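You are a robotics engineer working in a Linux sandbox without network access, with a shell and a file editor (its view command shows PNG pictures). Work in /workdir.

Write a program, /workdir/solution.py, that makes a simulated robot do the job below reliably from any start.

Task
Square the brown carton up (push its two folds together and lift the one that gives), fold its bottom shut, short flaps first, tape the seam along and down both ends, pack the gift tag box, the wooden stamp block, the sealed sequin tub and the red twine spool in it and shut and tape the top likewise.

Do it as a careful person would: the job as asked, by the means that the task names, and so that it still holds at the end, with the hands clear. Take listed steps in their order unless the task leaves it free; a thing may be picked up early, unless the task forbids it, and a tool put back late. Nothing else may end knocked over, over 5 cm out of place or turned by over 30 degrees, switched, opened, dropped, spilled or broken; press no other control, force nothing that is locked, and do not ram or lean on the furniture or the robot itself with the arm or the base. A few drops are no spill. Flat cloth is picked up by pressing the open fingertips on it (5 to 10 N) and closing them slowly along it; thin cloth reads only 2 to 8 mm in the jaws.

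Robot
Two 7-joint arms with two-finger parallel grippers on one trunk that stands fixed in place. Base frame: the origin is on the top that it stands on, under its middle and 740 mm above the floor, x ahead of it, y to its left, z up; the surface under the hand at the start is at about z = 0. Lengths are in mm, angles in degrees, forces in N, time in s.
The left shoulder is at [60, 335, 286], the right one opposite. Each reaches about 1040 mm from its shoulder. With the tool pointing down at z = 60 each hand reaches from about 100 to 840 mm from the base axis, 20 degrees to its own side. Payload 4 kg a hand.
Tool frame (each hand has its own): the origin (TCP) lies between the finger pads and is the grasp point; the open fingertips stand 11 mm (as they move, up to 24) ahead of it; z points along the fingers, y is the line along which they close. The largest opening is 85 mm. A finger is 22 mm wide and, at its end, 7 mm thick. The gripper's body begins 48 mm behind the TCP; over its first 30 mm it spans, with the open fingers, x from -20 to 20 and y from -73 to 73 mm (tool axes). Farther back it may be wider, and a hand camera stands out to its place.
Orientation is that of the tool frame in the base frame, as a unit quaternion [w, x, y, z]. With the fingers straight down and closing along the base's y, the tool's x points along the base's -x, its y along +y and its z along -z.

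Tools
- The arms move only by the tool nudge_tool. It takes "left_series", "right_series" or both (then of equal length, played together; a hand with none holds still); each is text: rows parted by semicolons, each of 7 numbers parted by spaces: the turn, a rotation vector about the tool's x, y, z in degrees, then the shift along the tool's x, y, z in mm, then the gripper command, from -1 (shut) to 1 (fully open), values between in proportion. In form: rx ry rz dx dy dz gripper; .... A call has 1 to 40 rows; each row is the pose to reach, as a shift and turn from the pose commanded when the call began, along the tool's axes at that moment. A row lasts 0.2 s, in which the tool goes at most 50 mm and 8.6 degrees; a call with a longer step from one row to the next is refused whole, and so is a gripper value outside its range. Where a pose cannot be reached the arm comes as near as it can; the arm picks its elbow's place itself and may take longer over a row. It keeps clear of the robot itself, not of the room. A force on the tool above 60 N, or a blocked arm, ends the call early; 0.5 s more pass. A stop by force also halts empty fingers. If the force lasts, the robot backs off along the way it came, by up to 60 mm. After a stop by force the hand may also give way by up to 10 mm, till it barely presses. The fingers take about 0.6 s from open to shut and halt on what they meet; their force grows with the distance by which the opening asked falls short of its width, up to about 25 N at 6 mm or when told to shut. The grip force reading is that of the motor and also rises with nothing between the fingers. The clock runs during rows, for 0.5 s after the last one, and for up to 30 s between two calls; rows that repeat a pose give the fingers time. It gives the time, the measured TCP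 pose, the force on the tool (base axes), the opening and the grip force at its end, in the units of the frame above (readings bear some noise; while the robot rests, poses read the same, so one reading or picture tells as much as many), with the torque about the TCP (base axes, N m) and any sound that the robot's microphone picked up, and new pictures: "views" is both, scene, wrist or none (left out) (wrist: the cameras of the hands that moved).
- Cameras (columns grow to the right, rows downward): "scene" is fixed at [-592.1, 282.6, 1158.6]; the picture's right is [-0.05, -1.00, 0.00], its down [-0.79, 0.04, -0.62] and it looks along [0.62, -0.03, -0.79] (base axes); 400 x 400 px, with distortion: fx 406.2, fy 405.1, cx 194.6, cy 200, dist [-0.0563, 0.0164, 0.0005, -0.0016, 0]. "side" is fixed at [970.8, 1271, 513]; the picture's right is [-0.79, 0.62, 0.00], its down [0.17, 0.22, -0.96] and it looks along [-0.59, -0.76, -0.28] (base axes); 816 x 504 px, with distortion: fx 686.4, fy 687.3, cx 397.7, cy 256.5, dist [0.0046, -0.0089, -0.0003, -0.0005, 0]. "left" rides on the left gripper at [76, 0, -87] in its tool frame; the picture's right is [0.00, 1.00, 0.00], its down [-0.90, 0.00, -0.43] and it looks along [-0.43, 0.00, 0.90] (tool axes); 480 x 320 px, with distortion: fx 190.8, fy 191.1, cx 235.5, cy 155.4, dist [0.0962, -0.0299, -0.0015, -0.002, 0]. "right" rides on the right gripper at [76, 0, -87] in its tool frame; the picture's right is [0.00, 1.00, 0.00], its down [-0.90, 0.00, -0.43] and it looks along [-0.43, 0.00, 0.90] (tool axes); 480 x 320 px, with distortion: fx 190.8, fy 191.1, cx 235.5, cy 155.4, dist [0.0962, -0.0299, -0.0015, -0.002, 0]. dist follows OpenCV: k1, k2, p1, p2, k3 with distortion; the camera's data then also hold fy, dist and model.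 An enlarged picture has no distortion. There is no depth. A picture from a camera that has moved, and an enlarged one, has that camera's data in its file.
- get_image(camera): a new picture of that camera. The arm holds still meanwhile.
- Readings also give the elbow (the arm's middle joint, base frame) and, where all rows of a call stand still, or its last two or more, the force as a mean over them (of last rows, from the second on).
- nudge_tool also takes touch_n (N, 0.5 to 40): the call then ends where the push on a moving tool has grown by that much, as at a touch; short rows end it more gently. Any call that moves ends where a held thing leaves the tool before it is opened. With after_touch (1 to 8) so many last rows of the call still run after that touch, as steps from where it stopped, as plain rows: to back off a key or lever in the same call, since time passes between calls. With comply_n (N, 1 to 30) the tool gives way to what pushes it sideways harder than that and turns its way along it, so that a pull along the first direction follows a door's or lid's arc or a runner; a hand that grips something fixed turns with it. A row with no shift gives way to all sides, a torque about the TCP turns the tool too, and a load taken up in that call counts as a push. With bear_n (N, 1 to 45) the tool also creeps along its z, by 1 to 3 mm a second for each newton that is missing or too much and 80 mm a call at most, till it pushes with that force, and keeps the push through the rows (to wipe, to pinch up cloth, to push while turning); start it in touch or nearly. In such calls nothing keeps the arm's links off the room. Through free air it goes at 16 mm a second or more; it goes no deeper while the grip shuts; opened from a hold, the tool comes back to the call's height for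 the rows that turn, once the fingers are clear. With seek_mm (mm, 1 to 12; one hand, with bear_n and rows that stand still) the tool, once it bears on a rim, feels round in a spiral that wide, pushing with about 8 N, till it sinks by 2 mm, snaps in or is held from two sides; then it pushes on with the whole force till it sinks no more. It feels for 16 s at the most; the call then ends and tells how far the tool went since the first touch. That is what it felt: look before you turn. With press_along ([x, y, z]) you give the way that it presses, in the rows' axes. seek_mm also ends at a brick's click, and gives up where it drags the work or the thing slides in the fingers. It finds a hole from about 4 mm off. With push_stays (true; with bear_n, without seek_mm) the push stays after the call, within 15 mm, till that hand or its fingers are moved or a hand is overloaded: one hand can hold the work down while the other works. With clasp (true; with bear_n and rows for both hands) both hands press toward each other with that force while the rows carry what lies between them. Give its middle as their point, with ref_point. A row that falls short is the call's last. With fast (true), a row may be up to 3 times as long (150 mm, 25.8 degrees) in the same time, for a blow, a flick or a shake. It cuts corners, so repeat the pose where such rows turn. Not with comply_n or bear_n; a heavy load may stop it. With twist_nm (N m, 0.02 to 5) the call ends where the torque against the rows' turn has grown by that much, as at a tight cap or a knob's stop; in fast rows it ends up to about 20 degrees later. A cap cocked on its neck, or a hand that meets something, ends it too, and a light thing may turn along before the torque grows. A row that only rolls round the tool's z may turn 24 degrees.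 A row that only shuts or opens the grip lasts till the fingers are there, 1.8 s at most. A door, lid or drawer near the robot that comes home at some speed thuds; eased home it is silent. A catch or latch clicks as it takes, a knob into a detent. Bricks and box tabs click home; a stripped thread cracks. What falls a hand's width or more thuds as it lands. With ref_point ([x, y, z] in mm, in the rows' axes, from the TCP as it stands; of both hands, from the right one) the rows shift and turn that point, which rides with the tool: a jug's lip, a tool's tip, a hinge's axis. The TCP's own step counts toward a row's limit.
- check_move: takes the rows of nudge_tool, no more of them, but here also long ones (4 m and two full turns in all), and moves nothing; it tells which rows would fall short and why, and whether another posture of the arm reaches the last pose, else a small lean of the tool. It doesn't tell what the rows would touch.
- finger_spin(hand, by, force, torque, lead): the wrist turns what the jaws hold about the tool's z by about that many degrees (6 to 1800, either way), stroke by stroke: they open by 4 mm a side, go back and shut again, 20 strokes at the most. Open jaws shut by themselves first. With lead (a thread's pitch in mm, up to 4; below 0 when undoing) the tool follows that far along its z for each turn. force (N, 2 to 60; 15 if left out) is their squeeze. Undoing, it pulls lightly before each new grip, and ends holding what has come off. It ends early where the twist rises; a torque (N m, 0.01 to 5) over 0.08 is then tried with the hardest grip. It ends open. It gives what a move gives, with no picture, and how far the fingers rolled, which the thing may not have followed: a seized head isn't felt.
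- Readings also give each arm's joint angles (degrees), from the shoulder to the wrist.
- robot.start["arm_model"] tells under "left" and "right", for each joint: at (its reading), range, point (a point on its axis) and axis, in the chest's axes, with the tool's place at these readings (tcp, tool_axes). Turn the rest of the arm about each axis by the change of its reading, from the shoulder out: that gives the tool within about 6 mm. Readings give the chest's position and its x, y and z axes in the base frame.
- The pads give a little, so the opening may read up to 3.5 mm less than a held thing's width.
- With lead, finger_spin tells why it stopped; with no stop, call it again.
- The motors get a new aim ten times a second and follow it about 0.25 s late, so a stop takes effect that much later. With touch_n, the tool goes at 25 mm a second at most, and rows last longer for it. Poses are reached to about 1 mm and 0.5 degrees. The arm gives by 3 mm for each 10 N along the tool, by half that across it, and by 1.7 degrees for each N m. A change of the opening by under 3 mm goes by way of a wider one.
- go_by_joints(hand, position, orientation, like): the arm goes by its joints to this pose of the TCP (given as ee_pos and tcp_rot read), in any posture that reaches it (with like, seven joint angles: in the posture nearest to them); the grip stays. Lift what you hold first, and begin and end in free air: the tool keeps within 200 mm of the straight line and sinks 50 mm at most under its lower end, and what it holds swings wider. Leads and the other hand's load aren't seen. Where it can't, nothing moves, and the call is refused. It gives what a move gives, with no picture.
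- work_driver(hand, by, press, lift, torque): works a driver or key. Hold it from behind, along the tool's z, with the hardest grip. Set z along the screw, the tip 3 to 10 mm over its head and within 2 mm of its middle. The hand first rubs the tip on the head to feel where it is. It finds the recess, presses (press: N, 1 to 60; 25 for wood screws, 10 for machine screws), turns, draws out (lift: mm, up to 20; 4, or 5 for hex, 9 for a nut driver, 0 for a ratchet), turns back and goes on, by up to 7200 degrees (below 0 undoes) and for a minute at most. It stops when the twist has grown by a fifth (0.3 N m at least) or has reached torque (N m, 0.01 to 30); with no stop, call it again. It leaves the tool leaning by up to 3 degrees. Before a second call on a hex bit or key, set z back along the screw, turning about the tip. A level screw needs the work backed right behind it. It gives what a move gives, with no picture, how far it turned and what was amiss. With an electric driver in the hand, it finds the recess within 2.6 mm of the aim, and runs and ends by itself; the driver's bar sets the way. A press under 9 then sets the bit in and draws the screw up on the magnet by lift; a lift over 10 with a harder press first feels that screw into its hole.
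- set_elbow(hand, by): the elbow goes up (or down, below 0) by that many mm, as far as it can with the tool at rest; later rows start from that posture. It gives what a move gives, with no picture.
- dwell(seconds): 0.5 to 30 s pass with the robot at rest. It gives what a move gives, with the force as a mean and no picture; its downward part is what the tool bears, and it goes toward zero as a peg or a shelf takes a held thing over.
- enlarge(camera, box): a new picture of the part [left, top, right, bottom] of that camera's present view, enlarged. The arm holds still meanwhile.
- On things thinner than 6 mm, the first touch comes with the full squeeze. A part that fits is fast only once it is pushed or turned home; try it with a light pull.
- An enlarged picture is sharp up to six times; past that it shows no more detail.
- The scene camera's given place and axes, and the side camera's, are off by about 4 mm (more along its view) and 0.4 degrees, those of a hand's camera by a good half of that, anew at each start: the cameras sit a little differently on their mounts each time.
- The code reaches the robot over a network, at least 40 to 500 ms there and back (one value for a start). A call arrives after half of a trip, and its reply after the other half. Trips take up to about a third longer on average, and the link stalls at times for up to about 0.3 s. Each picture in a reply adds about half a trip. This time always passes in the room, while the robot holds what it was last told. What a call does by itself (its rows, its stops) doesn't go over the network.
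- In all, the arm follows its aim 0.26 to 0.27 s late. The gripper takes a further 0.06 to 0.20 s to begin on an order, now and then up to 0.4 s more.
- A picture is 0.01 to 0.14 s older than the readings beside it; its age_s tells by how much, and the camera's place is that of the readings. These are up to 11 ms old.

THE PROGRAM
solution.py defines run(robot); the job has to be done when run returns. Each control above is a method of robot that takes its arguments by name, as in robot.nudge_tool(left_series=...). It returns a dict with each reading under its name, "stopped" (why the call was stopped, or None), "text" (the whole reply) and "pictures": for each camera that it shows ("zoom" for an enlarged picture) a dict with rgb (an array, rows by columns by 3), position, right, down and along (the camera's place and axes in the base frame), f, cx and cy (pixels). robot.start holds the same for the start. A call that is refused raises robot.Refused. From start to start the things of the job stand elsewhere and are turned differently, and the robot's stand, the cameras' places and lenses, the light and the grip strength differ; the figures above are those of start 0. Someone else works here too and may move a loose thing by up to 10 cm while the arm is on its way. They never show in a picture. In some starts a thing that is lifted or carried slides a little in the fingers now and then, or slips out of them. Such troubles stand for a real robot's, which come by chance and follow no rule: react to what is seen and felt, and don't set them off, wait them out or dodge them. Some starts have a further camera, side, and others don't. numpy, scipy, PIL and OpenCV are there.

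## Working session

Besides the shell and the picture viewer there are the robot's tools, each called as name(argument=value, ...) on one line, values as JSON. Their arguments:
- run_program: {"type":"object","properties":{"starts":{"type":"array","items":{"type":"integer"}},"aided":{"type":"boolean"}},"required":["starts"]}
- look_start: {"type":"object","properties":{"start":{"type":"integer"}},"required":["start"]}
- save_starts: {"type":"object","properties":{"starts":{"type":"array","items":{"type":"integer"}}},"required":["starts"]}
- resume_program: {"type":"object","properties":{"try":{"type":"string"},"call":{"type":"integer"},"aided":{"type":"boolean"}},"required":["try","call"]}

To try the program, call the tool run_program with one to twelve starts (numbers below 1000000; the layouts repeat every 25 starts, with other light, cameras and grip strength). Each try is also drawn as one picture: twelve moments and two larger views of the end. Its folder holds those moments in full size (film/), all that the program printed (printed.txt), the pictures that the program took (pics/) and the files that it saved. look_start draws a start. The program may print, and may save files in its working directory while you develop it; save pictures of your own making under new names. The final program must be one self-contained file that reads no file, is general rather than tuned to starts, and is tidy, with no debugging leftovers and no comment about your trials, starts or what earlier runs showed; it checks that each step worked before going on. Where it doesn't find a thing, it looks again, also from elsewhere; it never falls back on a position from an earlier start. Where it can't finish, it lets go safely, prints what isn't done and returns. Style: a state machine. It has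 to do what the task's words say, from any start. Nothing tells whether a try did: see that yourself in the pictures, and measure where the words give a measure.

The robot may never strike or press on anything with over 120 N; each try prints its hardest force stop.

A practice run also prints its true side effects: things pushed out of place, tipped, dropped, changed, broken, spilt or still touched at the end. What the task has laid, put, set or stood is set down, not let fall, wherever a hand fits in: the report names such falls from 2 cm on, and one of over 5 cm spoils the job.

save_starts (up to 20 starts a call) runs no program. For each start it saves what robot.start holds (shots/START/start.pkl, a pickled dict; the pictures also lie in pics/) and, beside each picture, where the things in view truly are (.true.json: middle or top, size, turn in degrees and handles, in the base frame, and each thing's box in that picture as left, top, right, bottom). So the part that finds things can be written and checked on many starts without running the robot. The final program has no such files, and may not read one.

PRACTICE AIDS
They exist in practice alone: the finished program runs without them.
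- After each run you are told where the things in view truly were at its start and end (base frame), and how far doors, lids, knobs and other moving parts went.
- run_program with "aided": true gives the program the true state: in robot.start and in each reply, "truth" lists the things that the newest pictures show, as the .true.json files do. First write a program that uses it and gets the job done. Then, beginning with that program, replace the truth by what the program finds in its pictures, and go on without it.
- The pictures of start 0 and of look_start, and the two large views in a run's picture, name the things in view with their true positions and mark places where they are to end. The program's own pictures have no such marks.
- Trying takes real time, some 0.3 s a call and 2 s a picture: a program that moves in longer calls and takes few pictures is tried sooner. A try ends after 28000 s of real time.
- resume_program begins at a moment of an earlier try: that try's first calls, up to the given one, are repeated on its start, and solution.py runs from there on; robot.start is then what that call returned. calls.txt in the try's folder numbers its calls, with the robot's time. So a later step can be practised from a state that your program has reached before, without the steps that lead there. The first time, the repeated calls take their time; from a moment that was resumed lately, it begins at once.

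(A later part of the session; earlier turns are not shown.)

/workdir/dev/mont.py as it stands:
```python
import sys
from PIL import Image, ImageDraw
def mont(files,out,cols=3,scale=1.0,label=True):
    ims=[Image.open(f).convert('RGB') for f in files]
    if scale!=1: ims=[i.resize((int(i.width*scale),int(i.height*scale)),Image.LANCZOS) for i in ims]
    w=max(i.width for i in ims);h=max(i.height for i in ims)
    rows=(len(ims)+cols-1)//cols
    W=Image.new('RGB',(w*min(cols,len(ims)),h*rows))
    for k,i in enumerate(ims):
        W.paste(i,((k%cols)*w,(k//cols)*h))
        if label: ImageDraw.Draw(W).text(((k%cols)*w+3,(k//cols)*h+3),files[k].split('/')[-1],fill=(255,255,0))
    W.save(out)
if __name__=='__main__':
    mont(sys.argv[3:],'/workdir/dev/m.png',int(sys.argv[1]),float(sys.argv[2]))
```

resume_program(try="runs/018_start10", call=23, aided=true)

```text
start 10: the program ran to its end; ended at 55 s after 10 calls; force stops 0; side effects: order box is still touched; order box right is still touched; order box left is still touched; order box back bottom is still touched; picture: runs/019_start10/film.png
truly, at the start (base frame, mm): brown carton middle [98.0, 208.0, 2.0], turned -137.0 degrees; gift tag box middle [502.0, 478.0, 20.0], turned -144.0 degrees; brown carton inside top [67.0, 241.0, 79.0], turned -137.0 degrees; wooden stamp block middle [446.0, 645.0, 16.0], turned -151.0 degrees; sealed sequin tub middle [372.0, 590.0, 29.0], turned -147.0 degrees; red twine spool middle [447.0, 544.0, 34.0], turned 33.0 degrees; order tray middle [453.0, 553.0, 5.0], turned -147.0 degrees; carton leaflet middle [280.0, -10.0, 133.0], turned -135.0 degrees
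truly, at the end (base frame, mm): brown carton middle [248.0, 322.0, 16.0], turned -135.0 degrees; gift tag box middle [502.0, 478.0, 20.0], turned -144.0 degrees; wooden stamp block middle [446.0, 645.0, 16.0], turned -151.0 degrees; sealed sequin tub middle [372.0, 590.0, 29.0], turned -147.0 degrees; red twine spool middle [447.0, 544.0, 34.0], turned 33.0 degrees; brown carton left wall middle [273.0, 348.0, 22.0], turned to 4.4 degrees (shut 90.0, open 0.0); brown carton right wall middle [118.0, 193.0, 40.0], turned to 4.3 degrees (shut 90.0, open 0.0); brown carton left top flap middle [334.0, 289.0, 28.0], turned to 0.0 degrees (shut 90.0, open 0.0); brown carton left bottom flap middle [213.0, 408.0, 18.0], turned to -3.2 degrees (shut 90.0, open 0.0); brown carton right top flap middle [178.0, 134.0, 46.0], turned to -0.0 degrees (shut 90.0, open 0.0); brown carton back wall middle [143.0, 219.0, 46.0], turned to 175.7 degrees (shut 90.0, open 0.0); brown carton right bottom flap middle [58.0, 252.0, 31.0], turned to -4.3 degrees (shut 90.0, open 0.0); brown carton front top flap middle [311.0, 260.0, 23.0], turned to 0.1 degrees (shut 90.0, open 0.0); brown carton front bottom flap middle [185.0, 385.0, 12.0], turned to 3.9 degrees (shut 90.0, open 0.0); brown carton back top flap middle [206.0, 157.0, 52.0], turned to 0.4 degrees (shut 90.0, open 0.0); brown carton back bottom flap middle [80.0, 281.0, 36.0], turned to 5.0 degrees (shut 90.0, open 0.0)
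truly, parts that move: brown carton left wall turns from 90 (shut) to 0 (open) degrees: 2 at the start, 2 to 4.4 on the way, 4.4 at the end; brown carton left bottom flap turns from 90 (shut) to 0 (open) degrees: 0 at the start, -3.2 to 0 on the way, -3.2 at the end; brown carton left top flap turns from 90 (shut) to 0 (open) degrees: 0 at the start, 0 to 0 on the way, 0 at the end; brown carton back wall turns from 90 (shut) to 0 (open) degrees: 178 at the start, 175.7 to 178 on the way, 175.7 at the end; brown carton front bottom flap turns from 90 (shut) to 0 (open) degrees: 0 at the start, 0 to 3.9 on the way, 3.9 at the end; brown carton front top flap turns from 90 (shut) to 0 (open) degrees: 0.1 at the start, 0.1 to 0.1 on the way, 0.1 at the end; brown carton back top flap turns from 90 (shut) to 0 (open) degrees: 0.4 at the start, 0.4 to 0.4 on the way, 0.4 at the end; brown carton back bottom flap turns from 90 (shut) to 0 (open) degrees: 0 at the start, 0 to 5 on the way, 5 at the end
#24 t44 r [ 52.  128.3  23.8] err 1.1/0.4 F [-2.1 -2.2  0.3] w 42.7 q [ -77  -45 -157  103  -26   39  -20]  
#25 t46 r [ 52.1 128.5  42.7] err 2.1/0.4 F [-1.8 -1.2  0.4] w 42.7 q [ -75  -43 -154  102  -27   42  -20]  
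#26 t47 r [ 53.2 129.3  42.5] err 2.8/0.4 F [-3.2 -2.8 -0.1] w 42.7 q [ -76  -43 -154  102  -27   42  -19]  
      L [329.7 405.7  25. ] [ 3.7  4.1 -1.1]
#27 t48 r [ 54.3 129.5  42.5] err 3.9/0.6 F [-3.4 -3.8  0.5] w 42.7 q [ -76  -43 -154  102  -27   42  -19]  
      L [330.2 405.8  24.9] [ 3.2  3.9 -1.3]
    brown carton [245, 320, 7] yaw -135 tilt 3, back B=0, back T=0, back wall=178, front B=0, front T=0, left B=0, left T=0, left wall=2, right B=0, right T=0
#29 t50 r [ 54.8 130.   42.4] err 5.1/0.7 F [-4.2 -4.8 -0.4] w 42.7 q [ -76  -43 -154  102  -27   42  -19]  
      L [330.7 406.2  25. ] [ 5.1  4.9 -0.7]
#30 t51 r [ 55.7 131.6  41.8] err 6.4/0.8 F [-6.1 -6.5 -0.2] w 42.7 q [ -76  -44 -154  101  -27   43  -19]  
      L [332.2 407.   25.5] [ 6.   6.5 -0.8]
    brown carton [247, 322, 7] yaw -135 tilt 3, back B=0, back T=0, back wall=178, front B=0, front T=0, left B=0, left T=0, left wall=2, right B=0, right T=0, right wall=2
#32 t54 r [ 58.4 133.8  72.2] err 11.7/1.7 F [-8.7 -9.4 -6.4] w 42.2 q [ -75  -41 -152   99  -25   48  -20]  
      L [332.9 407.7  27. ] [6.  7.  3.9]
    brown carton [248, 322, 16] yaw -135 tilt 7, back B=5, back T=0, back wall=175, front B=3, front T=0, left B=-3, left T=0, left wall=4, right B=-4, right T=0, right wall=4
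```

```bash
cd /workdir && ls dev runs && wc -l dev/*.py
```

```text
dev:
e1.py
e2.py
e3.py
geo.py
hex.py
hex_start.py
lib.py
lib0.py
lib1.py
lib2.py
m.png
m2.png
mk.sh
mock.py
mont.py
t.py
tab.py

runs:
002_start1
004_start6
005_start3
006_start3
007_start3
008_start3
009_start0
009_start11
009_start4
010_start3
011_start3
012_start3
013_start3
014_start3
015_start3
016_start10
017_start10
018_start10
019_start10
   16 dev/e1.py
   25 dev/e2.py
   11 dev/e3.py
   18 dev/geo.py
    9 dev/hex.py
    1 dev/hex_start.py
  322 dev/lib.py
  127 dev/lib0.py
  177 dev/lib1.py
   18 dev/lib2.py
   40 dev/mock.py
   14 dev/mont.py
    5 dev/t.py
   10 dev/tab.py
  793 total
```

```bash
cd /workdir && cat dev/lib0.py dev/lib2.py dev/e2.py dev/e3.py dev/mk.sh
```

```text
import json, math
import numpy as np
import cv2
from scipy.spatial.transform import Rotation as Rot
from PIL import Image
np.set_printoptions(precision=1, suppress=True, linewidth=160)

UP = np.array([0., 0., 1.])
def V(*a): return np.array(a, float)
def unit(v):
    v = np.asarray(v, float); return v / np.linalg.norm(v)
def rot(axis, deg): return Rot.from_rotvec(unit(axis) * math.radians(deg)).as_matrix()
def rotvec(R): return np.degrees(Rot.from_matrix(R).as_rotvec())
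def quat_to_R(q): return Rot.from_quat([q[1], q[2], q[3], q[0]]).as_matrix()
def R_to_quat(R):
    x, y, z, w = Rot.from_matrix(R).as_quat(); return [float(w), float(x), float(y), float(z)]
def frame(z, x=None, y=None):
    z = unit(z)
    if x is not None:
        x = unit(np.asarray(x, float) - z * np.dot(x, z)); y = np.cross(z, x)
    else:
        y = unit(np.asarray(y, float) - z * np.dot(y, z)); x = np.cross(y, z)
    return np.column_stack([x, y, z])
def heading(deg): return V(math.cos(math.radians(deg)), math.sin(math.radians(deg)), 0)
def down(deg): return frame(-UP, x=heading(deg))

class Hand:
    def __init__(s, name, r):
        s.name = name; s.read(r); s.p, s.R = s.mp.copy(), s.mR.copy(); s.g = float(np.clip(s.width / 42.5 - 1, -1, 1))
    def read(s, r):
        n = s.name
        if n + '_ee_pos' not in r: return
        s.mp = V(*r[n + '_ee_pos']); s.mR = quat_to_R(r[n + '_tcp_rot'])
        s.F = V(*r[n + '_contact_force']); s.T = V(*r[n + '_ft_torque'])
        s.width = r[n + '_width']; s.gf = r[n + '_finger_force']; s.q = V(*r[n + '_joint angles']); s.elbow = V(*r[n + '_elbow'])
    def sync(s): s.p, s.R = s.mp.copy(), s.mR.copy()

def line(p0, R0, g0, p1, R1, g1, mm=45, deg=8, n=None):
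    rv = rotvec(R0.T @ R1)
    if n is None: n = max(1, math.ceil(max(np.linalg.norm(p1 - p0) / mm, np.linalg.norm(rv) / deg)))
    return [(p0 + (p1 - p0) * k / n, R0 @ Rot.from_rotvec(np.radians(rv) * k / n).as_matrix(), g1) for k in range(1, n + 1)]

class Bot:
    def __init__(s, robot):
        s.robot = robot; s.last = robot.start
        s.L = Hand('left', robot.start); s.R = Hand('right', robot.start); s.n = 0; s.verbose = True
        s.truth = {}; s.note(robot.start); s.cams = robot.start.get('pictures')
    def note(s, r):
        s.last = r; s.L.read(r); s.R.read(r)
        for t in r.get('truth') or []: s.truth[t['name']] = t
        return r
    def call(s, name, **k):
        s.n += 1
        return s.note(getattr(s.robot, name)(**k))
    def series(s, h, rows):
        return ';'.join(' '.join('%.3f' % v for v in [*rotvec(h.R.T @ R), *(h.R.T @ (p - h.p)), g]) for p, R, g in rows)
    def play(s, paths, **opt):
        n = max(len(r) for r in paths.values())
        paths = {h: r + [r[-1]] * (n - len(r)) for h, r in paths.items()}
        for a in range(0, n, 40):
            k = {h.name + '_series': s.series(h, r[a:a + 40]) for h, r in paths.items()}
            r = s.call('nudge_tool', **k, **opt)
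            for h, rows in paths.items():
                h.p, h.R, h.g = rows[a:a + 40][-1]
                err = np.linalg.norm(h.mp - h.p); ea = np.linalg.norm(rotvec(h.R.T @ h.mR))
                if s.verbose: print('#%d t%.0f' % (s.n, r['t']), h.name[0], h.mp, 'err %.1f/%.1f' % (err, ea), 'F', h.F, 'w %.1f' % h.width, 'q', np.round(h.q).astype(int), (r['stopped'] or '').split(';')[0].replace('the force on the tool changed by as much as was asked', 'touch'), s.extra(r))
                if r['stopped'] or opt.get('bear_n') or opt.get('comply_n') or err > 4 + 0.35 * np.linalg.norm(h.F): h.sync()
            if r['stopped']: break
        return r
    def extra(s, r):
        return ' | '.join(l for l in r['text'].split('\n') if not l.startswith(('t:', 'left_', 'right_', 'chest', 'pictures', 'left joints', 'right joints', 'stopped in', 'hardest', 'stops so')))
    def path(s, h, *wps, mm=45, deg=8):
        p, R, g = h.p, h.R, h.g; rows = []
        for w in wps:
            p1 = p if w[0] is None else np.asarray(w[0], float); R1 = R if len(w) < 2 or w[1] is None else w[1]; g1 = g if len(w) < 3 or w[2] is None else w[2]
            rows += line(p, R, g, p1, R1, g1, mm, deg); p, R, g = p1, R1, g1
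        return rows
    def go(s, h, p=None, R=None, g=None, mm=45, deg=8, **opt):
        return s.play({h: s.path(h, (p, R, g), mm=mm, deg=deg)}, **opt)
    def go2(s, l, r, mm=45, deg=8, **opt):
        n = max(len(s.path(s.L, l, mm=mm, deg=deg)), len(s.path(s.R, r, mm=mm, deg=deg)))
        P = {}
        for h, w in ((s.L, l), (s.R, r)):
            e = s.path(h, w)[-1]; P[h] = line(h.p, h.R, h.g, *e, n=n)
        return s.play(P, **opt)
    def jump(s, h, p, R, like=None, quiet=False):
        k = {} if like is None else {'like': [float(a) for a in like]}
        try: r = s.call('go_by_joints', hand=h.name, position=[float(a) for a in p], orientation=R_to_quat(R), **k)
        except s.robot.Refused as e:
            print('jump refused', e); return None
        if not quiet or s.extra(r): print('#%d t%.0f jump' % (s.n, r['t']), h.name[0], h.mp, 'q', np.round(h.q).astype(int), (r['stopped'] or '').split(';')[0].replace('the force on the tool changed by as much as was asked', 'touch'), s.extra(r))
        h.sync(); return r
    def pic(s, cam, name=None, box=None):
        r = s.call('get_image', camera=cam) if box is None else s.call('enlarge', camera=cam, box=[int(b) for b in box])
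        p = r['pictures']['zoom' if box is not None else cam]
        if name:
            import pickle
            Image.fromarray(p['rgb']).save(name + '.png'); pickle.dump(p, open(name + '.pkl', 'wb'))
        return p
    def zoom_at(s, cam, P, size, name=None):
        c = s.cams.get(cam) if cam in ('scene', 'side') else None
        if c is None: c = s.pic(cam)
        u = project(c, P); d = np.dot(P - c['position'], c['along']); r = size / 2 * c['f'] / d
        H, W = {'scene': (400, 400), 'side': (504, 816)}.get(cam, (320, 480)); a = W / H
        r = min(r, H / 2); u = np.clip(u, [r * a, r], [W - r * a, H - r])
        return s.pic(cam, name, [u[0] - r * a, u[1] - r, u[0] + r * a, u[1] + r])

def project(c, P):
    d = np.asarray(P, float) - c['position']
    z = d @ c['along']; x = d @ c['right'] / z; y = d @ c['down'] / z
    if c.get('dist') is not None:
        k1, k2, p1, p2, k3 = c['dist']; r2 = x * x + y * y; f = 1 + k1 * r2 + k2 * r2 ** 2 + k3 * r2 ** 3
        x, y = x * f + 2 * p1 * x * y + p2 * (r2 + 2 * x * x), y * f + p1 * (r2 + 2 * y * y) + 2 * p2 * x * y
    return np.stack([c['cx'] + c['f'] * x, c['cy'] + c.get('fy', c['f']) * y], -1)
def ray(c, uv):
    uv = np.asarray(uv, float); K = np.array([[c['f'], 0, c['cx']], [0, c.get('fy', c['f']), c['cy']], [0, 0, 1]])
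    n = cv2.undistortPoints(uv.reshape(-1, 1, 2), K, c.get('dist')).reshape(uv.shape)
    return n[..., :1] * c['right'] + n[..., 1:] * c['down'] + c['along']
def on_level(c, uv, z):
    d = ray(c, uv); return c['position'] + d * ((z - c['position'][2]) / d[..., 2:])
def cam_pose(target, dist, az, tilt=0):
    """tool pose whose camera looks at target; az: heading of the picture's up"""
    al = unit(-UP * math.cos(math.radians(tilt)) + heading(az) * math.sin(math.radians(tilt)))
    C = frame(al, x=heading(az))           # x = picture's up
    R = C @ rot([0, 1, 0], 25.5)
    return np.asarray(target, float) - al * dist - R @ V(76, 0, -87), R

def brief(b, keys=('carton',)):
    out = []
    for n, t in sorted(b.truth.items()):
        if any(k in n for k in keys):
            if 'now' in t: out.append('%s=%d' % (n.replace('brown carton ', '').replace(' flap', '').replace('bottom', 'B').replace('top', 'T'), t['now']))
            elif 'centre' in t and 'leaflet' not in n: out.append('%s %s yaw %d tilt %d' % (n, np.round(t['centre']).astype(int).tolist(), t['yaw'], t['tilt']))
    print('   ', ', '.join(out))
def snap(b, name, P=V(150, 150, 80), size=520, cam='scene', keys=('carton',)):
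    b.truth = {k: v for k, v in b.truth.items() if 'now' not in v}
    b.zoom_at(cam, P, size, name); brief(b, keys)
def carton(b):
    t=b.truth['brown carton']; return V(*t['centre'])*[1,1,0], t['yaw'], heading(t['yaw'])
def resumed(robot, n):
    import pickle
    b = Bot(robot); st = pickle.loads(bytes.fromhex(START_HEX)); b.cams = st['pictures']
    for t in st['truth']: b.truth.setdefault(t['name'], t)
    b.n = n
    return b, true_world(b, st)
def carton(b):
    t=b.truth['brown carton']; return V(*t['centre'])*[1,1,0], t['yaw'], heading(t['yaw'])
def run(robot):
    b = Bot(robot); w=true_world(b); L,R_=b.L,b.R
    c,yaw,ex=carton(b)
    P=c+ex*60+heading(yaw+90)*30; R=down(yaw+180)
    D=heading(45)*170+heading(-45)*30
    w.travel(R_,P+UP*150,R,then=[(P+UP*20,R),(P+D+UP*20,R),(P+D+UP*80,R),(c+D+ex*285+UP*80,R),(c+D+ex*285+UP*25,R)])
    b.go(R_, P+UP*35)
    b.go(R_, P+UP*10, touch_n=8)
    b.play({R_:[(R_.p,R_.R,1)]*4},bear_n=10); z=R_.p[2]
    b.play({R_:b.path(R_,(P+D+UP*z,R),mm=15,deg=4)},bear_n=10)
    snap(b,'a1')
    b.go(R_, R_.p+UP*60, g=0)
    c,yaw,ex=carton(b)
    b.go(R_, c+ex*285+UP*80, down(yaw+180),0)
    b.go(R_, c+ex*285+UP*35)
    b.go(R_, c+ex*285+UP*10, touch_n=3)
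    b.go(R_, R_.p+UP*2)
    Rl=down(yaw+180); b.go(L,g=0)
    w.travel(L,c-ex*130+UP*150,Rl,then=[(c-ex*130+UP*20,Rl)])
    b.go(L,c-ex*130+UP*35)
    b.go(L,c-ex*130+UP*10,touch_n=3)
    b.go(L, L.p+UP*2)
    snap(b,'a2')
def run(robot):
    b,w=resumed(robot,23); L,R_=b.L,b.R; L.g=R_.g=0
    c,yaw,ex=carton(b); P=V(200,280,80); ex=heading(-135)
    p0=R_.p.copy()
    b.go(R_,p0-ex*3)
    b.go(R_,p0-ex*4+UP*20,mm=5)
    for d in (6,8,10,13):
        b.go(R_,p0-ex*d+UP*20,mm=1); print('      L',L.mp,L.F)
        if d in (8,13): snap(b,'a%d'%d,P)
    b.go(R_,p0-ex*20+UP*55,mm=4); print('      L',L.mp,L.F)
    snap(b,'a20',P)
#!/bin/bash
cd /workdir; cat dev/lib0.py dev/lib1.py dev/lib2.py > dev/lib.py; cat dev/lib.py "$@" > solution.py; python3 -m py_compile solution.py
```

```bash
cd /workdir && cat dev/lib1.py && cat runs/019_start10/printed.txt && python3 dev/mont.py 3 1.3 runs/019_start10/a8.png runs/019_start10/a13.png runs/019_start10/a20.png
```

```text
class Chain:
    """One arm's kinematics; every method takes a batch of postures."""
    def __init__(s, start, name):
        m = start['arm_model'][name]; c = V(*start['chest position'])
        s.q0 = V(*m['at']); s.lim = np.array(m['range']); s.pt = np.array(m['point']) + c
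        s.ax = np.array([unit(a) for a in m['axis']]); s.tcp = V(*m['tcp']) + c
        U, _, W = np.linalg.svd(np.array(m['tool_axes']).T); s.R0 = U @ W
        s.K = np.array([[[0, -a[2], a[1]], [a[2], 0, -a[0]], [-a[1], a[0], 0]] for a in s.ax]); s.K2 = s.K @ s.K
        s.pedestal = Rod(s.pt[0] * [1, 1, 0], s.pt[0] * [1, 1, 0] + UP * 230, 52, 'pedestal')
    def fk(s, q):
        th = np.radians(np.atleast_2d(q) - s.q0)[..., None, None]; Rs = np.eye(3) + np.sin(th) * s.K + (1 - np.cos(th)) * s.K2
        n = len(Rs); R = np.broadcast_to(np.eye(3), (n, 3, 3)); t = np.zeros((n, 3)); P = np.empty((n, 7, 3)); A = np.empty((n, 7, 3))
        for i in range(7):
            P[:, i] = R @ s.pt[i] + t; A[:, i] = R @ s.ax[i]
            R = R @ Rs[:, i]; t = P[:, i] - R @ s.pt[i]
        return R @ s.tcp + t, R @ s.R0, P, A
    def ik(s, p, R, q, iters=12, limited=False):
        q = np.atleast_2d(q).copy()
        for _ in range(iters):
            p1, R1, P, A = s.fk(q)
            e = np.c_[(p - p1) / 300, Rot.from_matrix(R @ R1.transpose(0, 2, 1)).as_rotvec()]
            ok = np.abs(e).max(1) < 3e-3
            if ok.all(): break
            J = np.concatenate([np.cross(A, p1[:, None] - P) / 300, A], 2)
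            d = np.degrees(J @ np.linalg.solve(J.transpose(0, 2, 1) @ J + 1e-3 * np.eye(6), e[..., None]))[..., 0]
            q += d * np.minimum(1, 30 / np.maximum(np.abs(d).max(1, keepdims=True), 1e-9))
        return q, ok
    def room(s, q): return np.minimum(q - s.lim[:, 0], s.lim[:, 1] - q).min(-1)
    def solutions(s, p, R, n=48):
        q, ok = s.ik(p, R, np.random.default_rng(0).uniform(s.lim[:, 0], s.lim[:, 1], (n, 7)) * .8, 22)
        q = q[ok]
        def flip(q, i):
            f = q.copy(); f[:, i] += 180; f[:, i + 1] *= -1; f[:, i + 2] += 180; return f
        q = np.where(q[:, 3:4] < 0, flip(q, 2), q)
        q = np.r_[q, flip(q, 0)]; q = np.r_[q, flip(q, 4)]
        q = (q + 180) % 360 - 180; q = q[s.room(q) > 2]
        return s.ik(p, R, q, 4)[0] if len(q) else q
    def balls(s, q, tool):
        p, R, P, A = s.fk(q)
        return np.concatenate([ARM_MIX @ P + ARM_SIDE @ A, tool[:, :3] @ R.transpose(0, 2, 1) + p[:, None]], 1), np.r_[ARM_RADII, tool[:, 3]]
    def gaps(s, q, tool, obstacles):
        B, r = s.balls(q, tool)
        G = [o.dist(B) - r + (1e3 * (np.arange(len(r)) < 2)) for o in obstacles]
        own = np.full(B.shape[:2], 1e3); own[:, 15:] = s.pedestal.dist(B[:, 15:]) - r[15:]
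        own[:, 18:] = np.minimum(own[:, 18:], (np.linalg.norm(B[:, 18:, None] - B[:, None, :7], axis=-1) - r[:7]).min(-1) - r[18:])
        return np.array(G + [own])
    def clearance(s, q, tool, obstacles): return s.gaps(q, tool, obstacles).min((0, 2))
    def why(s, q, tool, obstacles):
        G = s.gaps(q, tool, obstacles)[:, 0]; o, k = np.unravel_index(G.argmin(), G.shape)
        return '%.0f %s ball %d' % (G.min(), ([x.name for x in obstacles] + ['own'])[o], k)
_ARM = [(1, 3, 0, 1, 32, 52), (1, 3, 0, 1, -32, 52), (1, 3, .2, 1, 22, 46), (1, 3, .2, 1, -22, 46), (1, 3, .38, 1, 0, 50), (1, 3, .52, 1, 0, 46), (1, 3, .66, 1, 0, 50),
        (1, 3, .82, 3, 20, 44), (1, 3, .82, 3, -20, 44), (1, 3, 1, 3, 30, 50), (1, 3, 1, 3, -30, 50), (3, 5, .25, 3, 18, 42), (3, 5, .25, 3, -18, 42),
        (3, 5, .45, 3, 0, 42), (3, 5, .62, 3, 0, 40), (3, 5, .8, 5, 0, 50), (3, 5, 1, 5, 27, 42), (3, 5, 1, 5, -27, 42), (5, 6, .35, 5, 0, 52), (5, 6, .7, 5, 0, 40)]
ARM_MIX = np.array([np.eye(7)[a] * (1 - t) + np.eye(7)[b] * t for a, b, t, j, off, r in _ARM])
ARM_SIDE = np.array([np.eye(7)[j] * off for a, b, t, j, off, r in _ARM]); ARM_RADII = V(*[a[5] for a in _ARM])
HAND_BALLS = np.array([[0, 0, -140, 42], [0, 0, -100, 40], [0, 0, -70, 24], [76, 0, -92, 24], [45, 0, -110, 18], [-42, 0, -100, 22],
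                       [58, 30, -160, 22], [58, -30, -160, 22]], float)
def tip_reach(width): return 24 - 13 * (width / 85) ** 2
def hand_balls(width):
    w = width / 2; tip = tip_reach(width)
    B = [[0, s * y, z, r] for s in (1, -1) for y, z, r in ((w + 4, tip - 9, 9), (w + 6, tip - 28, 12), (w * .7 + 20, tip - 55, 20), (w * .4 + 28, -80, 22))]
    return np.r_[HAND_BALLS, B]
class Box:
    def __init__(s, centre, half, R=np.eye(3), name=''):
        s.c = np.asarray(centre, float); s.h = np.asarray(half, float); s.R = R; s.name = name
    def dist(s, P):
        d = np.abs((P - s.c) @ s.R) - s.h; e = np.maximum(d, 0)
        return np.sqrt((e * e).sum(-1)) + np.minimum(d.max(-1), 0)
class Rod:
    def __init__(s, a, b, r, name=''):
        s.a = np.asarray(a, float); s.d = np.asarray(b, float) - s.a; s.r = r; s.name = name
    def dist(s, P):
        P = P - s.a; e = P - np.clip(P @ s.d / max(s.d @ s.d, 1e-9), 0, 1)[..., None] * s.d
        return np.sqrt((e * e).sum(-1)) - s.r
class Balls:
    def __init__(s, B, r, name=''): s.B = B; s.r = r; s.name = name
    def dist(s, P): return (np.sqrt(np.maximum((P * P).sum(-1)[..., None] - 2 * P @ s.B.T + (s.B * s.B).sum(-1), 0)) - s.r).min(-1)
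MAST = [Rod([-12, 0, 110], [-159, 0, 729], 24, 'mast'), Rod([-159, 0, 760], [-120, 0, 870], 75, 'head'),
        Box([-15, 0, 105], [92, 28, 20], name='bracket'), Rod([0, 0, 0], [0, 0, 50], 48, 'foot')]
def room(origin, yaw):
    """origin: the table's front right corner; yaw: heading along its front edge toward the left end"""
    a = heading(yaw); b = heading(yaw - 90); R = np.column_stack([a, -b, UP])
    def box(u0, u1, v0, v1, z0, z1, n): return Box(origin + a * (u0 + u1) / 2 + b * (v0 + v1) / 2 + UP * (z0 + z1) / 2, [(u1 - u0) / 2, (v1 - v0) / 2, (z1 - z0) / 2], R, n)
    return [box(0, 2400, 0, 800, -200, 0, 'table'), box(-1000, 3000, 775, 1200, -800, 2000, 'wall'), box(-500, 5, -2000, 1000, -800, 2000, 'endwall'),
            box(0, 1330, 525, 800, 730, 1100, 'shelf')]
def leaflet(c, yaw):
    a = heading(yaw); n = heading(yaw + 90)      # n: from its foot toward its back
    c = V(c[0], c[1], 0); foot = c - n * 96; top = c + n * 60 + UP * 265; e = unit(top - foot)
    return [Box((foot + top) / 2, [210, np.linalg.norm(top - foot) / 2, 4], np.column_stack([a, e, np.cross(a, e)]), 'leaflet'),
            Box(c + n * 40 + UP * 60, [200, 56, 60], np.column_stack([a, n, UP]), 'leaflet')]
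def rrt(q0, q1, free, lim, seed=0, tries=600):
    rng = np.random.default_rng(seed)
    def reach(a, b):
        n = int(np.abs(b - a).max() / 3) + 1; t = np.arange(1, n + 1) / n; ok = free(a + (b - a) * t[:, None])
        return 1. if ok.all() else max(0., t[ok.argmin()] - 2 / n)
    if reach(q0, q1) == 1: return [q0, q1]
    trees = [([q0], [-1]), ([q1], [-1])]
    def grow(tr, q, most):
        i = int(np.linalg.norm(np.array(tr[0]) - q, axis=1).argmin()); a = tr[0][i]; q = a + (q - a) * min(1, most / np.linalg.norm(q - a))
        t = reach(a, q)
        if t > 0: tr[0].append(a + (q - a) * t); tr[1].append(i)
        return t
    def trace(tr):
        i = len(tr[0]) - 1; out = []
        while i >= 0: out.append(tr[0][i]); i = tr[1][i]
        return out
    for k in range(tries):
        a, b = trees[k % 2], trees[1 - k % 2]
        q = rng.uniform(lim[:, 0], lim[:, 1]) if k % 8 < 2 else np.clip(q0 + (q1 - q0) * rng.uniform() + rng.normal(0, 30, 7), lim[:, 0], lim[:, 1])
        if grow(a, q, 60) > 0 and grow(b, a[0][-1], 1e3) == 1:
            path = trace(trees[0])[::-1] + trace(trees[1])[1:]
            for _ in range(60):
                if len(path) < 3: break
                i, j = sorted(rng.choice(len(path) - 1, 2, replace=False)); s, t = rng.uniform(size=2)
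                x = path[i] + (path[i + 1] - path[i]) * s; y = path[j] + (path[j + 1] - path[j]) * t
                if rng.uniform() < .5:
                    if reach(x, y) == 1: path = path[:i + 1] + [x, y] + path[j + 1:]
                else:
                    m = int(rng.integers(1, len(path) - 1)); z = (path[m] + (path[m - 1] + path[m + 1]) / 2) / 2
                    if reach(path[m - 1], z) == 1 and reach(z, path[m + 1]) == 1: path[m] = z
            out = [path[0]]; i = 0
            while i < len(path) - 1:
                i = next(j for j in range(len(path) - 1, i, -1) if j == i + 1 or reach(path[i], path[j]) == 1); out.append(path[i])
            return out
    return None
def dense(poses, mm=45, deg=15):
    out = [poses[0][:2]]
    for a, b in zip(poses, poses[1:]): out += [r[:2] for r in line(a[0], a[1], 0, b[0], b[1], 0, mm, deg)]
    return out
class World:
    def __init__(s, b, start=None):
        s.b = b; st = start or b.robot.start
        s.ch = {n: Chain(st, n) for n in ('left', 'right')}; s.fixed = list(MAST); s.loose = {}; s.held = {'left': np.zeros((0, 4)), 'right': np.zeros((0, 4))}
    def tool(s, h, width=None): return np.r_[hand_balls(h.width if width is None else width), s.held[h.name]]
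    def obstacles(s, h, other=True, skip=()):
        o = s.b.R if h is s.b.L else s.b.L; ch = s.ch[o.name]; B, r = ch.balls(o.q, s.tool(o))
        return [x for x in s.fixed + [x for v in s.loose.values() for x in v] + [ch.pedestal] + [Balls(B[0], r, 'other arm')] * other if x.name not in skip]
    def posture(s, h, poses, width=None, skip=('table',), other=True, tool=None, verbose=True, near=.08):
        """the posture at poses[0] from which the arm follows all poses with the most room"""
        ch = s.ch[h.name]; obs = s.obstacles(h, other, skip); tool = s.tool(h, width) if tool is None else tool; poses = dense(poses)
        q = ch.solutions(*poses[0]); here, ok = ch.ik(*poses[0], h.q, 20)
        q0 = q = np.r_[q, here[ok]]; score = np.full(len(q), 60.); worst = q.copy()
        for k, (p, R) in enumerate(poses):
            if not len(q): break
            q, ok = ch.ik(p, R, q, 5)
            m = np.where(ok, np.minimum(ch.clearance(q, tool, obs), ch.room(q) * 4), -500); worst[m < score] = q[m < score]; score = np.minimum(score, m)
            keep = score > -100; q, q0, score, worst = q[keep], q0[keep], score[keep], worst[keep]
        order = np.argsort(near * np.linalg.norm(q0 - h.q, axis=1) - score)
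        if verbose and len(q): i = order[0]; print('posture', h.name, np.round(q0[i]), 'score %.0f' % score[i], ch.why(worst[i], tool, obs), 'joint room %.0f' % ch.room(worst[i]))
        return [(q0[i], score[i]) for i in order]
    def travel(s, h, p, R, q=None, margin=22, then=(), least=-8, **k):
        ch = s.ch[h.name]; obs = s.obstacles(h); tool = s.tool(h); path = None; tried = []
        for q, score in ([(q, 60)] if q is not None else s.posture(h, [(p, R), *then], **k)):
            if score < least or any(np.abs(q - t).max() < 40 for t in tried) or (h is s.b.R and q[1] > 0 and s.low_roof): continue
            tried.append(q)
            m = min(margin, ch.clearance(np.array([h.q, q]), tool, obs).min() - 1)
            path = rrt(h.q, q, lambda q: (ch.clearance(q, tool, obs) > m) & (ch.fk(q)[0][:, 2] < 650), ch.lim * .97, tries=400)
            if path or len(tried) > 5: break
        if not path: raise RuntimeError('no way %s' % tried)
        for a, e in zip(path, path[1:]):
            n = int(np.abs(e - a).max() / 50) + 1
            for k in range(1, n + 1):
                w = a + (e - a) * k / n; pp, RR = (p, R) if (e is path[-1] and k == n) else [x[0] for x in ch.fk(w)[:2]]
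                r = s.b.jump(h, pp, RR, like=w, quiet=True)
                if r is None or np.abs(h.q - w).max() > 6: print('   wanted', np.round(w), 'got', np.round(h.q))
        print('#%d t%.0f travelled' % (s.b.n, s.b.last['t']), h.name, h.mp, np.round(h.q), 'margin %.0f score %.0f' % (m, score))
        h.p, h.R = p.copy(), R.copy()
        return True
def true_world(b, start=None):
    w = World(b, start); T = b.truth
    fam_b = T['order tray']['centre'][1] < 300
    w.fixed += room(V(-58, -820, 0), 90) if fam_b else room(V(-675, -175, 0) / 2 ** .5, 45)
    w.low_roof = not fam_b
    t = T['carton leaflet']; w.loose['leaflet'] = leaflet(t['centre'], t['yaw'])
    t = T['order tray']; w.loose['tray'] = [Box(V(*t['centre'][:2], 32), [100, 140, 32], rot(UP, t['yaw']), 'tray')]
    return w
#24 t44 r [ 52.  128.3  23.8] err 1.1/0.4 F [-2.1 -2.2  0.3] w 42.7 q [ -77  -45 -157  103  -26   39  -20]  
#25 t46 r [ 52.1 128.5  42.7] err 2.1/0.4 F [-1.8 -1.2  0.4] w 42.7 q [ -75  -43 -154  102  -27   42  -20]  
#26 t47 r [ 53.2 129.3  42.5] err 2.8/0.4 F [-3.2 -2.8 -0.1] w 42.7 q [ -76  -43 -154  102  -27   42  -19]  
      L [329.7 405.7  25. ] [ 3.7  4.1 -1.1]
#27 t48 r [ 54.3 129.5  42.5] err 3.9/0.6 F [-3.4 -3.8  0.5] w 42.7 q [ -76  -43 -154  102  -27   42  -19]  
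      L [330.2 405.8  24.9] [ 3.2  3.9 -1.3]
    brown carton [245, 320, 7] yaw -135 tilt 3, back B=0, back T=0, back wall=178, front B=0, front T=0, left B=0, left T=0, left wall=2, right B=0, right T=0
#29 t50 r [ 54.8 130.   42.4] err 5.1/0.7 F [-4.2 -4.8 -0.4] w 42.7 q [ -76  -43 -154  102  -27   42  -19]  
      L [330.7 406.2  25. ] [ 5.1  4.9 -0.7]
#30 t51 r [ 55.7 131.6  41.8] err 6.4/0.8 F [-6.1 -6.5 -0.2] w 42.7 q [ -76  -44 -154  101  -27   43  -19]  
      L [332.2 407.   25.5] [ 6.   6.5 -0.8]
    brown carton [247, 322, 7] yaw -135 tilt 3, back B=0, back T=0, back wall=178, front B=0, front T=0, left B=0, left T=0, left wall=2, right B=0, right T=0, right wall=2
#32 t54 r [ 58.4 133.8  72.2] err 11.7/1.7 F [-8.7 -9.4 -6.4] w 42.2 q [ -75  -41 -152   99  -25   48  -20]  
      L [332.9 407.7  27. ] [6.  7.  3.9]
    brown carton [248, 322, 16] yaw -135 tilt 7, back B=5, back T=0, back wall=175, front B=3, front T=0, left B=-3, left T=0, left wall=4, right B=-4, right T=0, right wall=4
```

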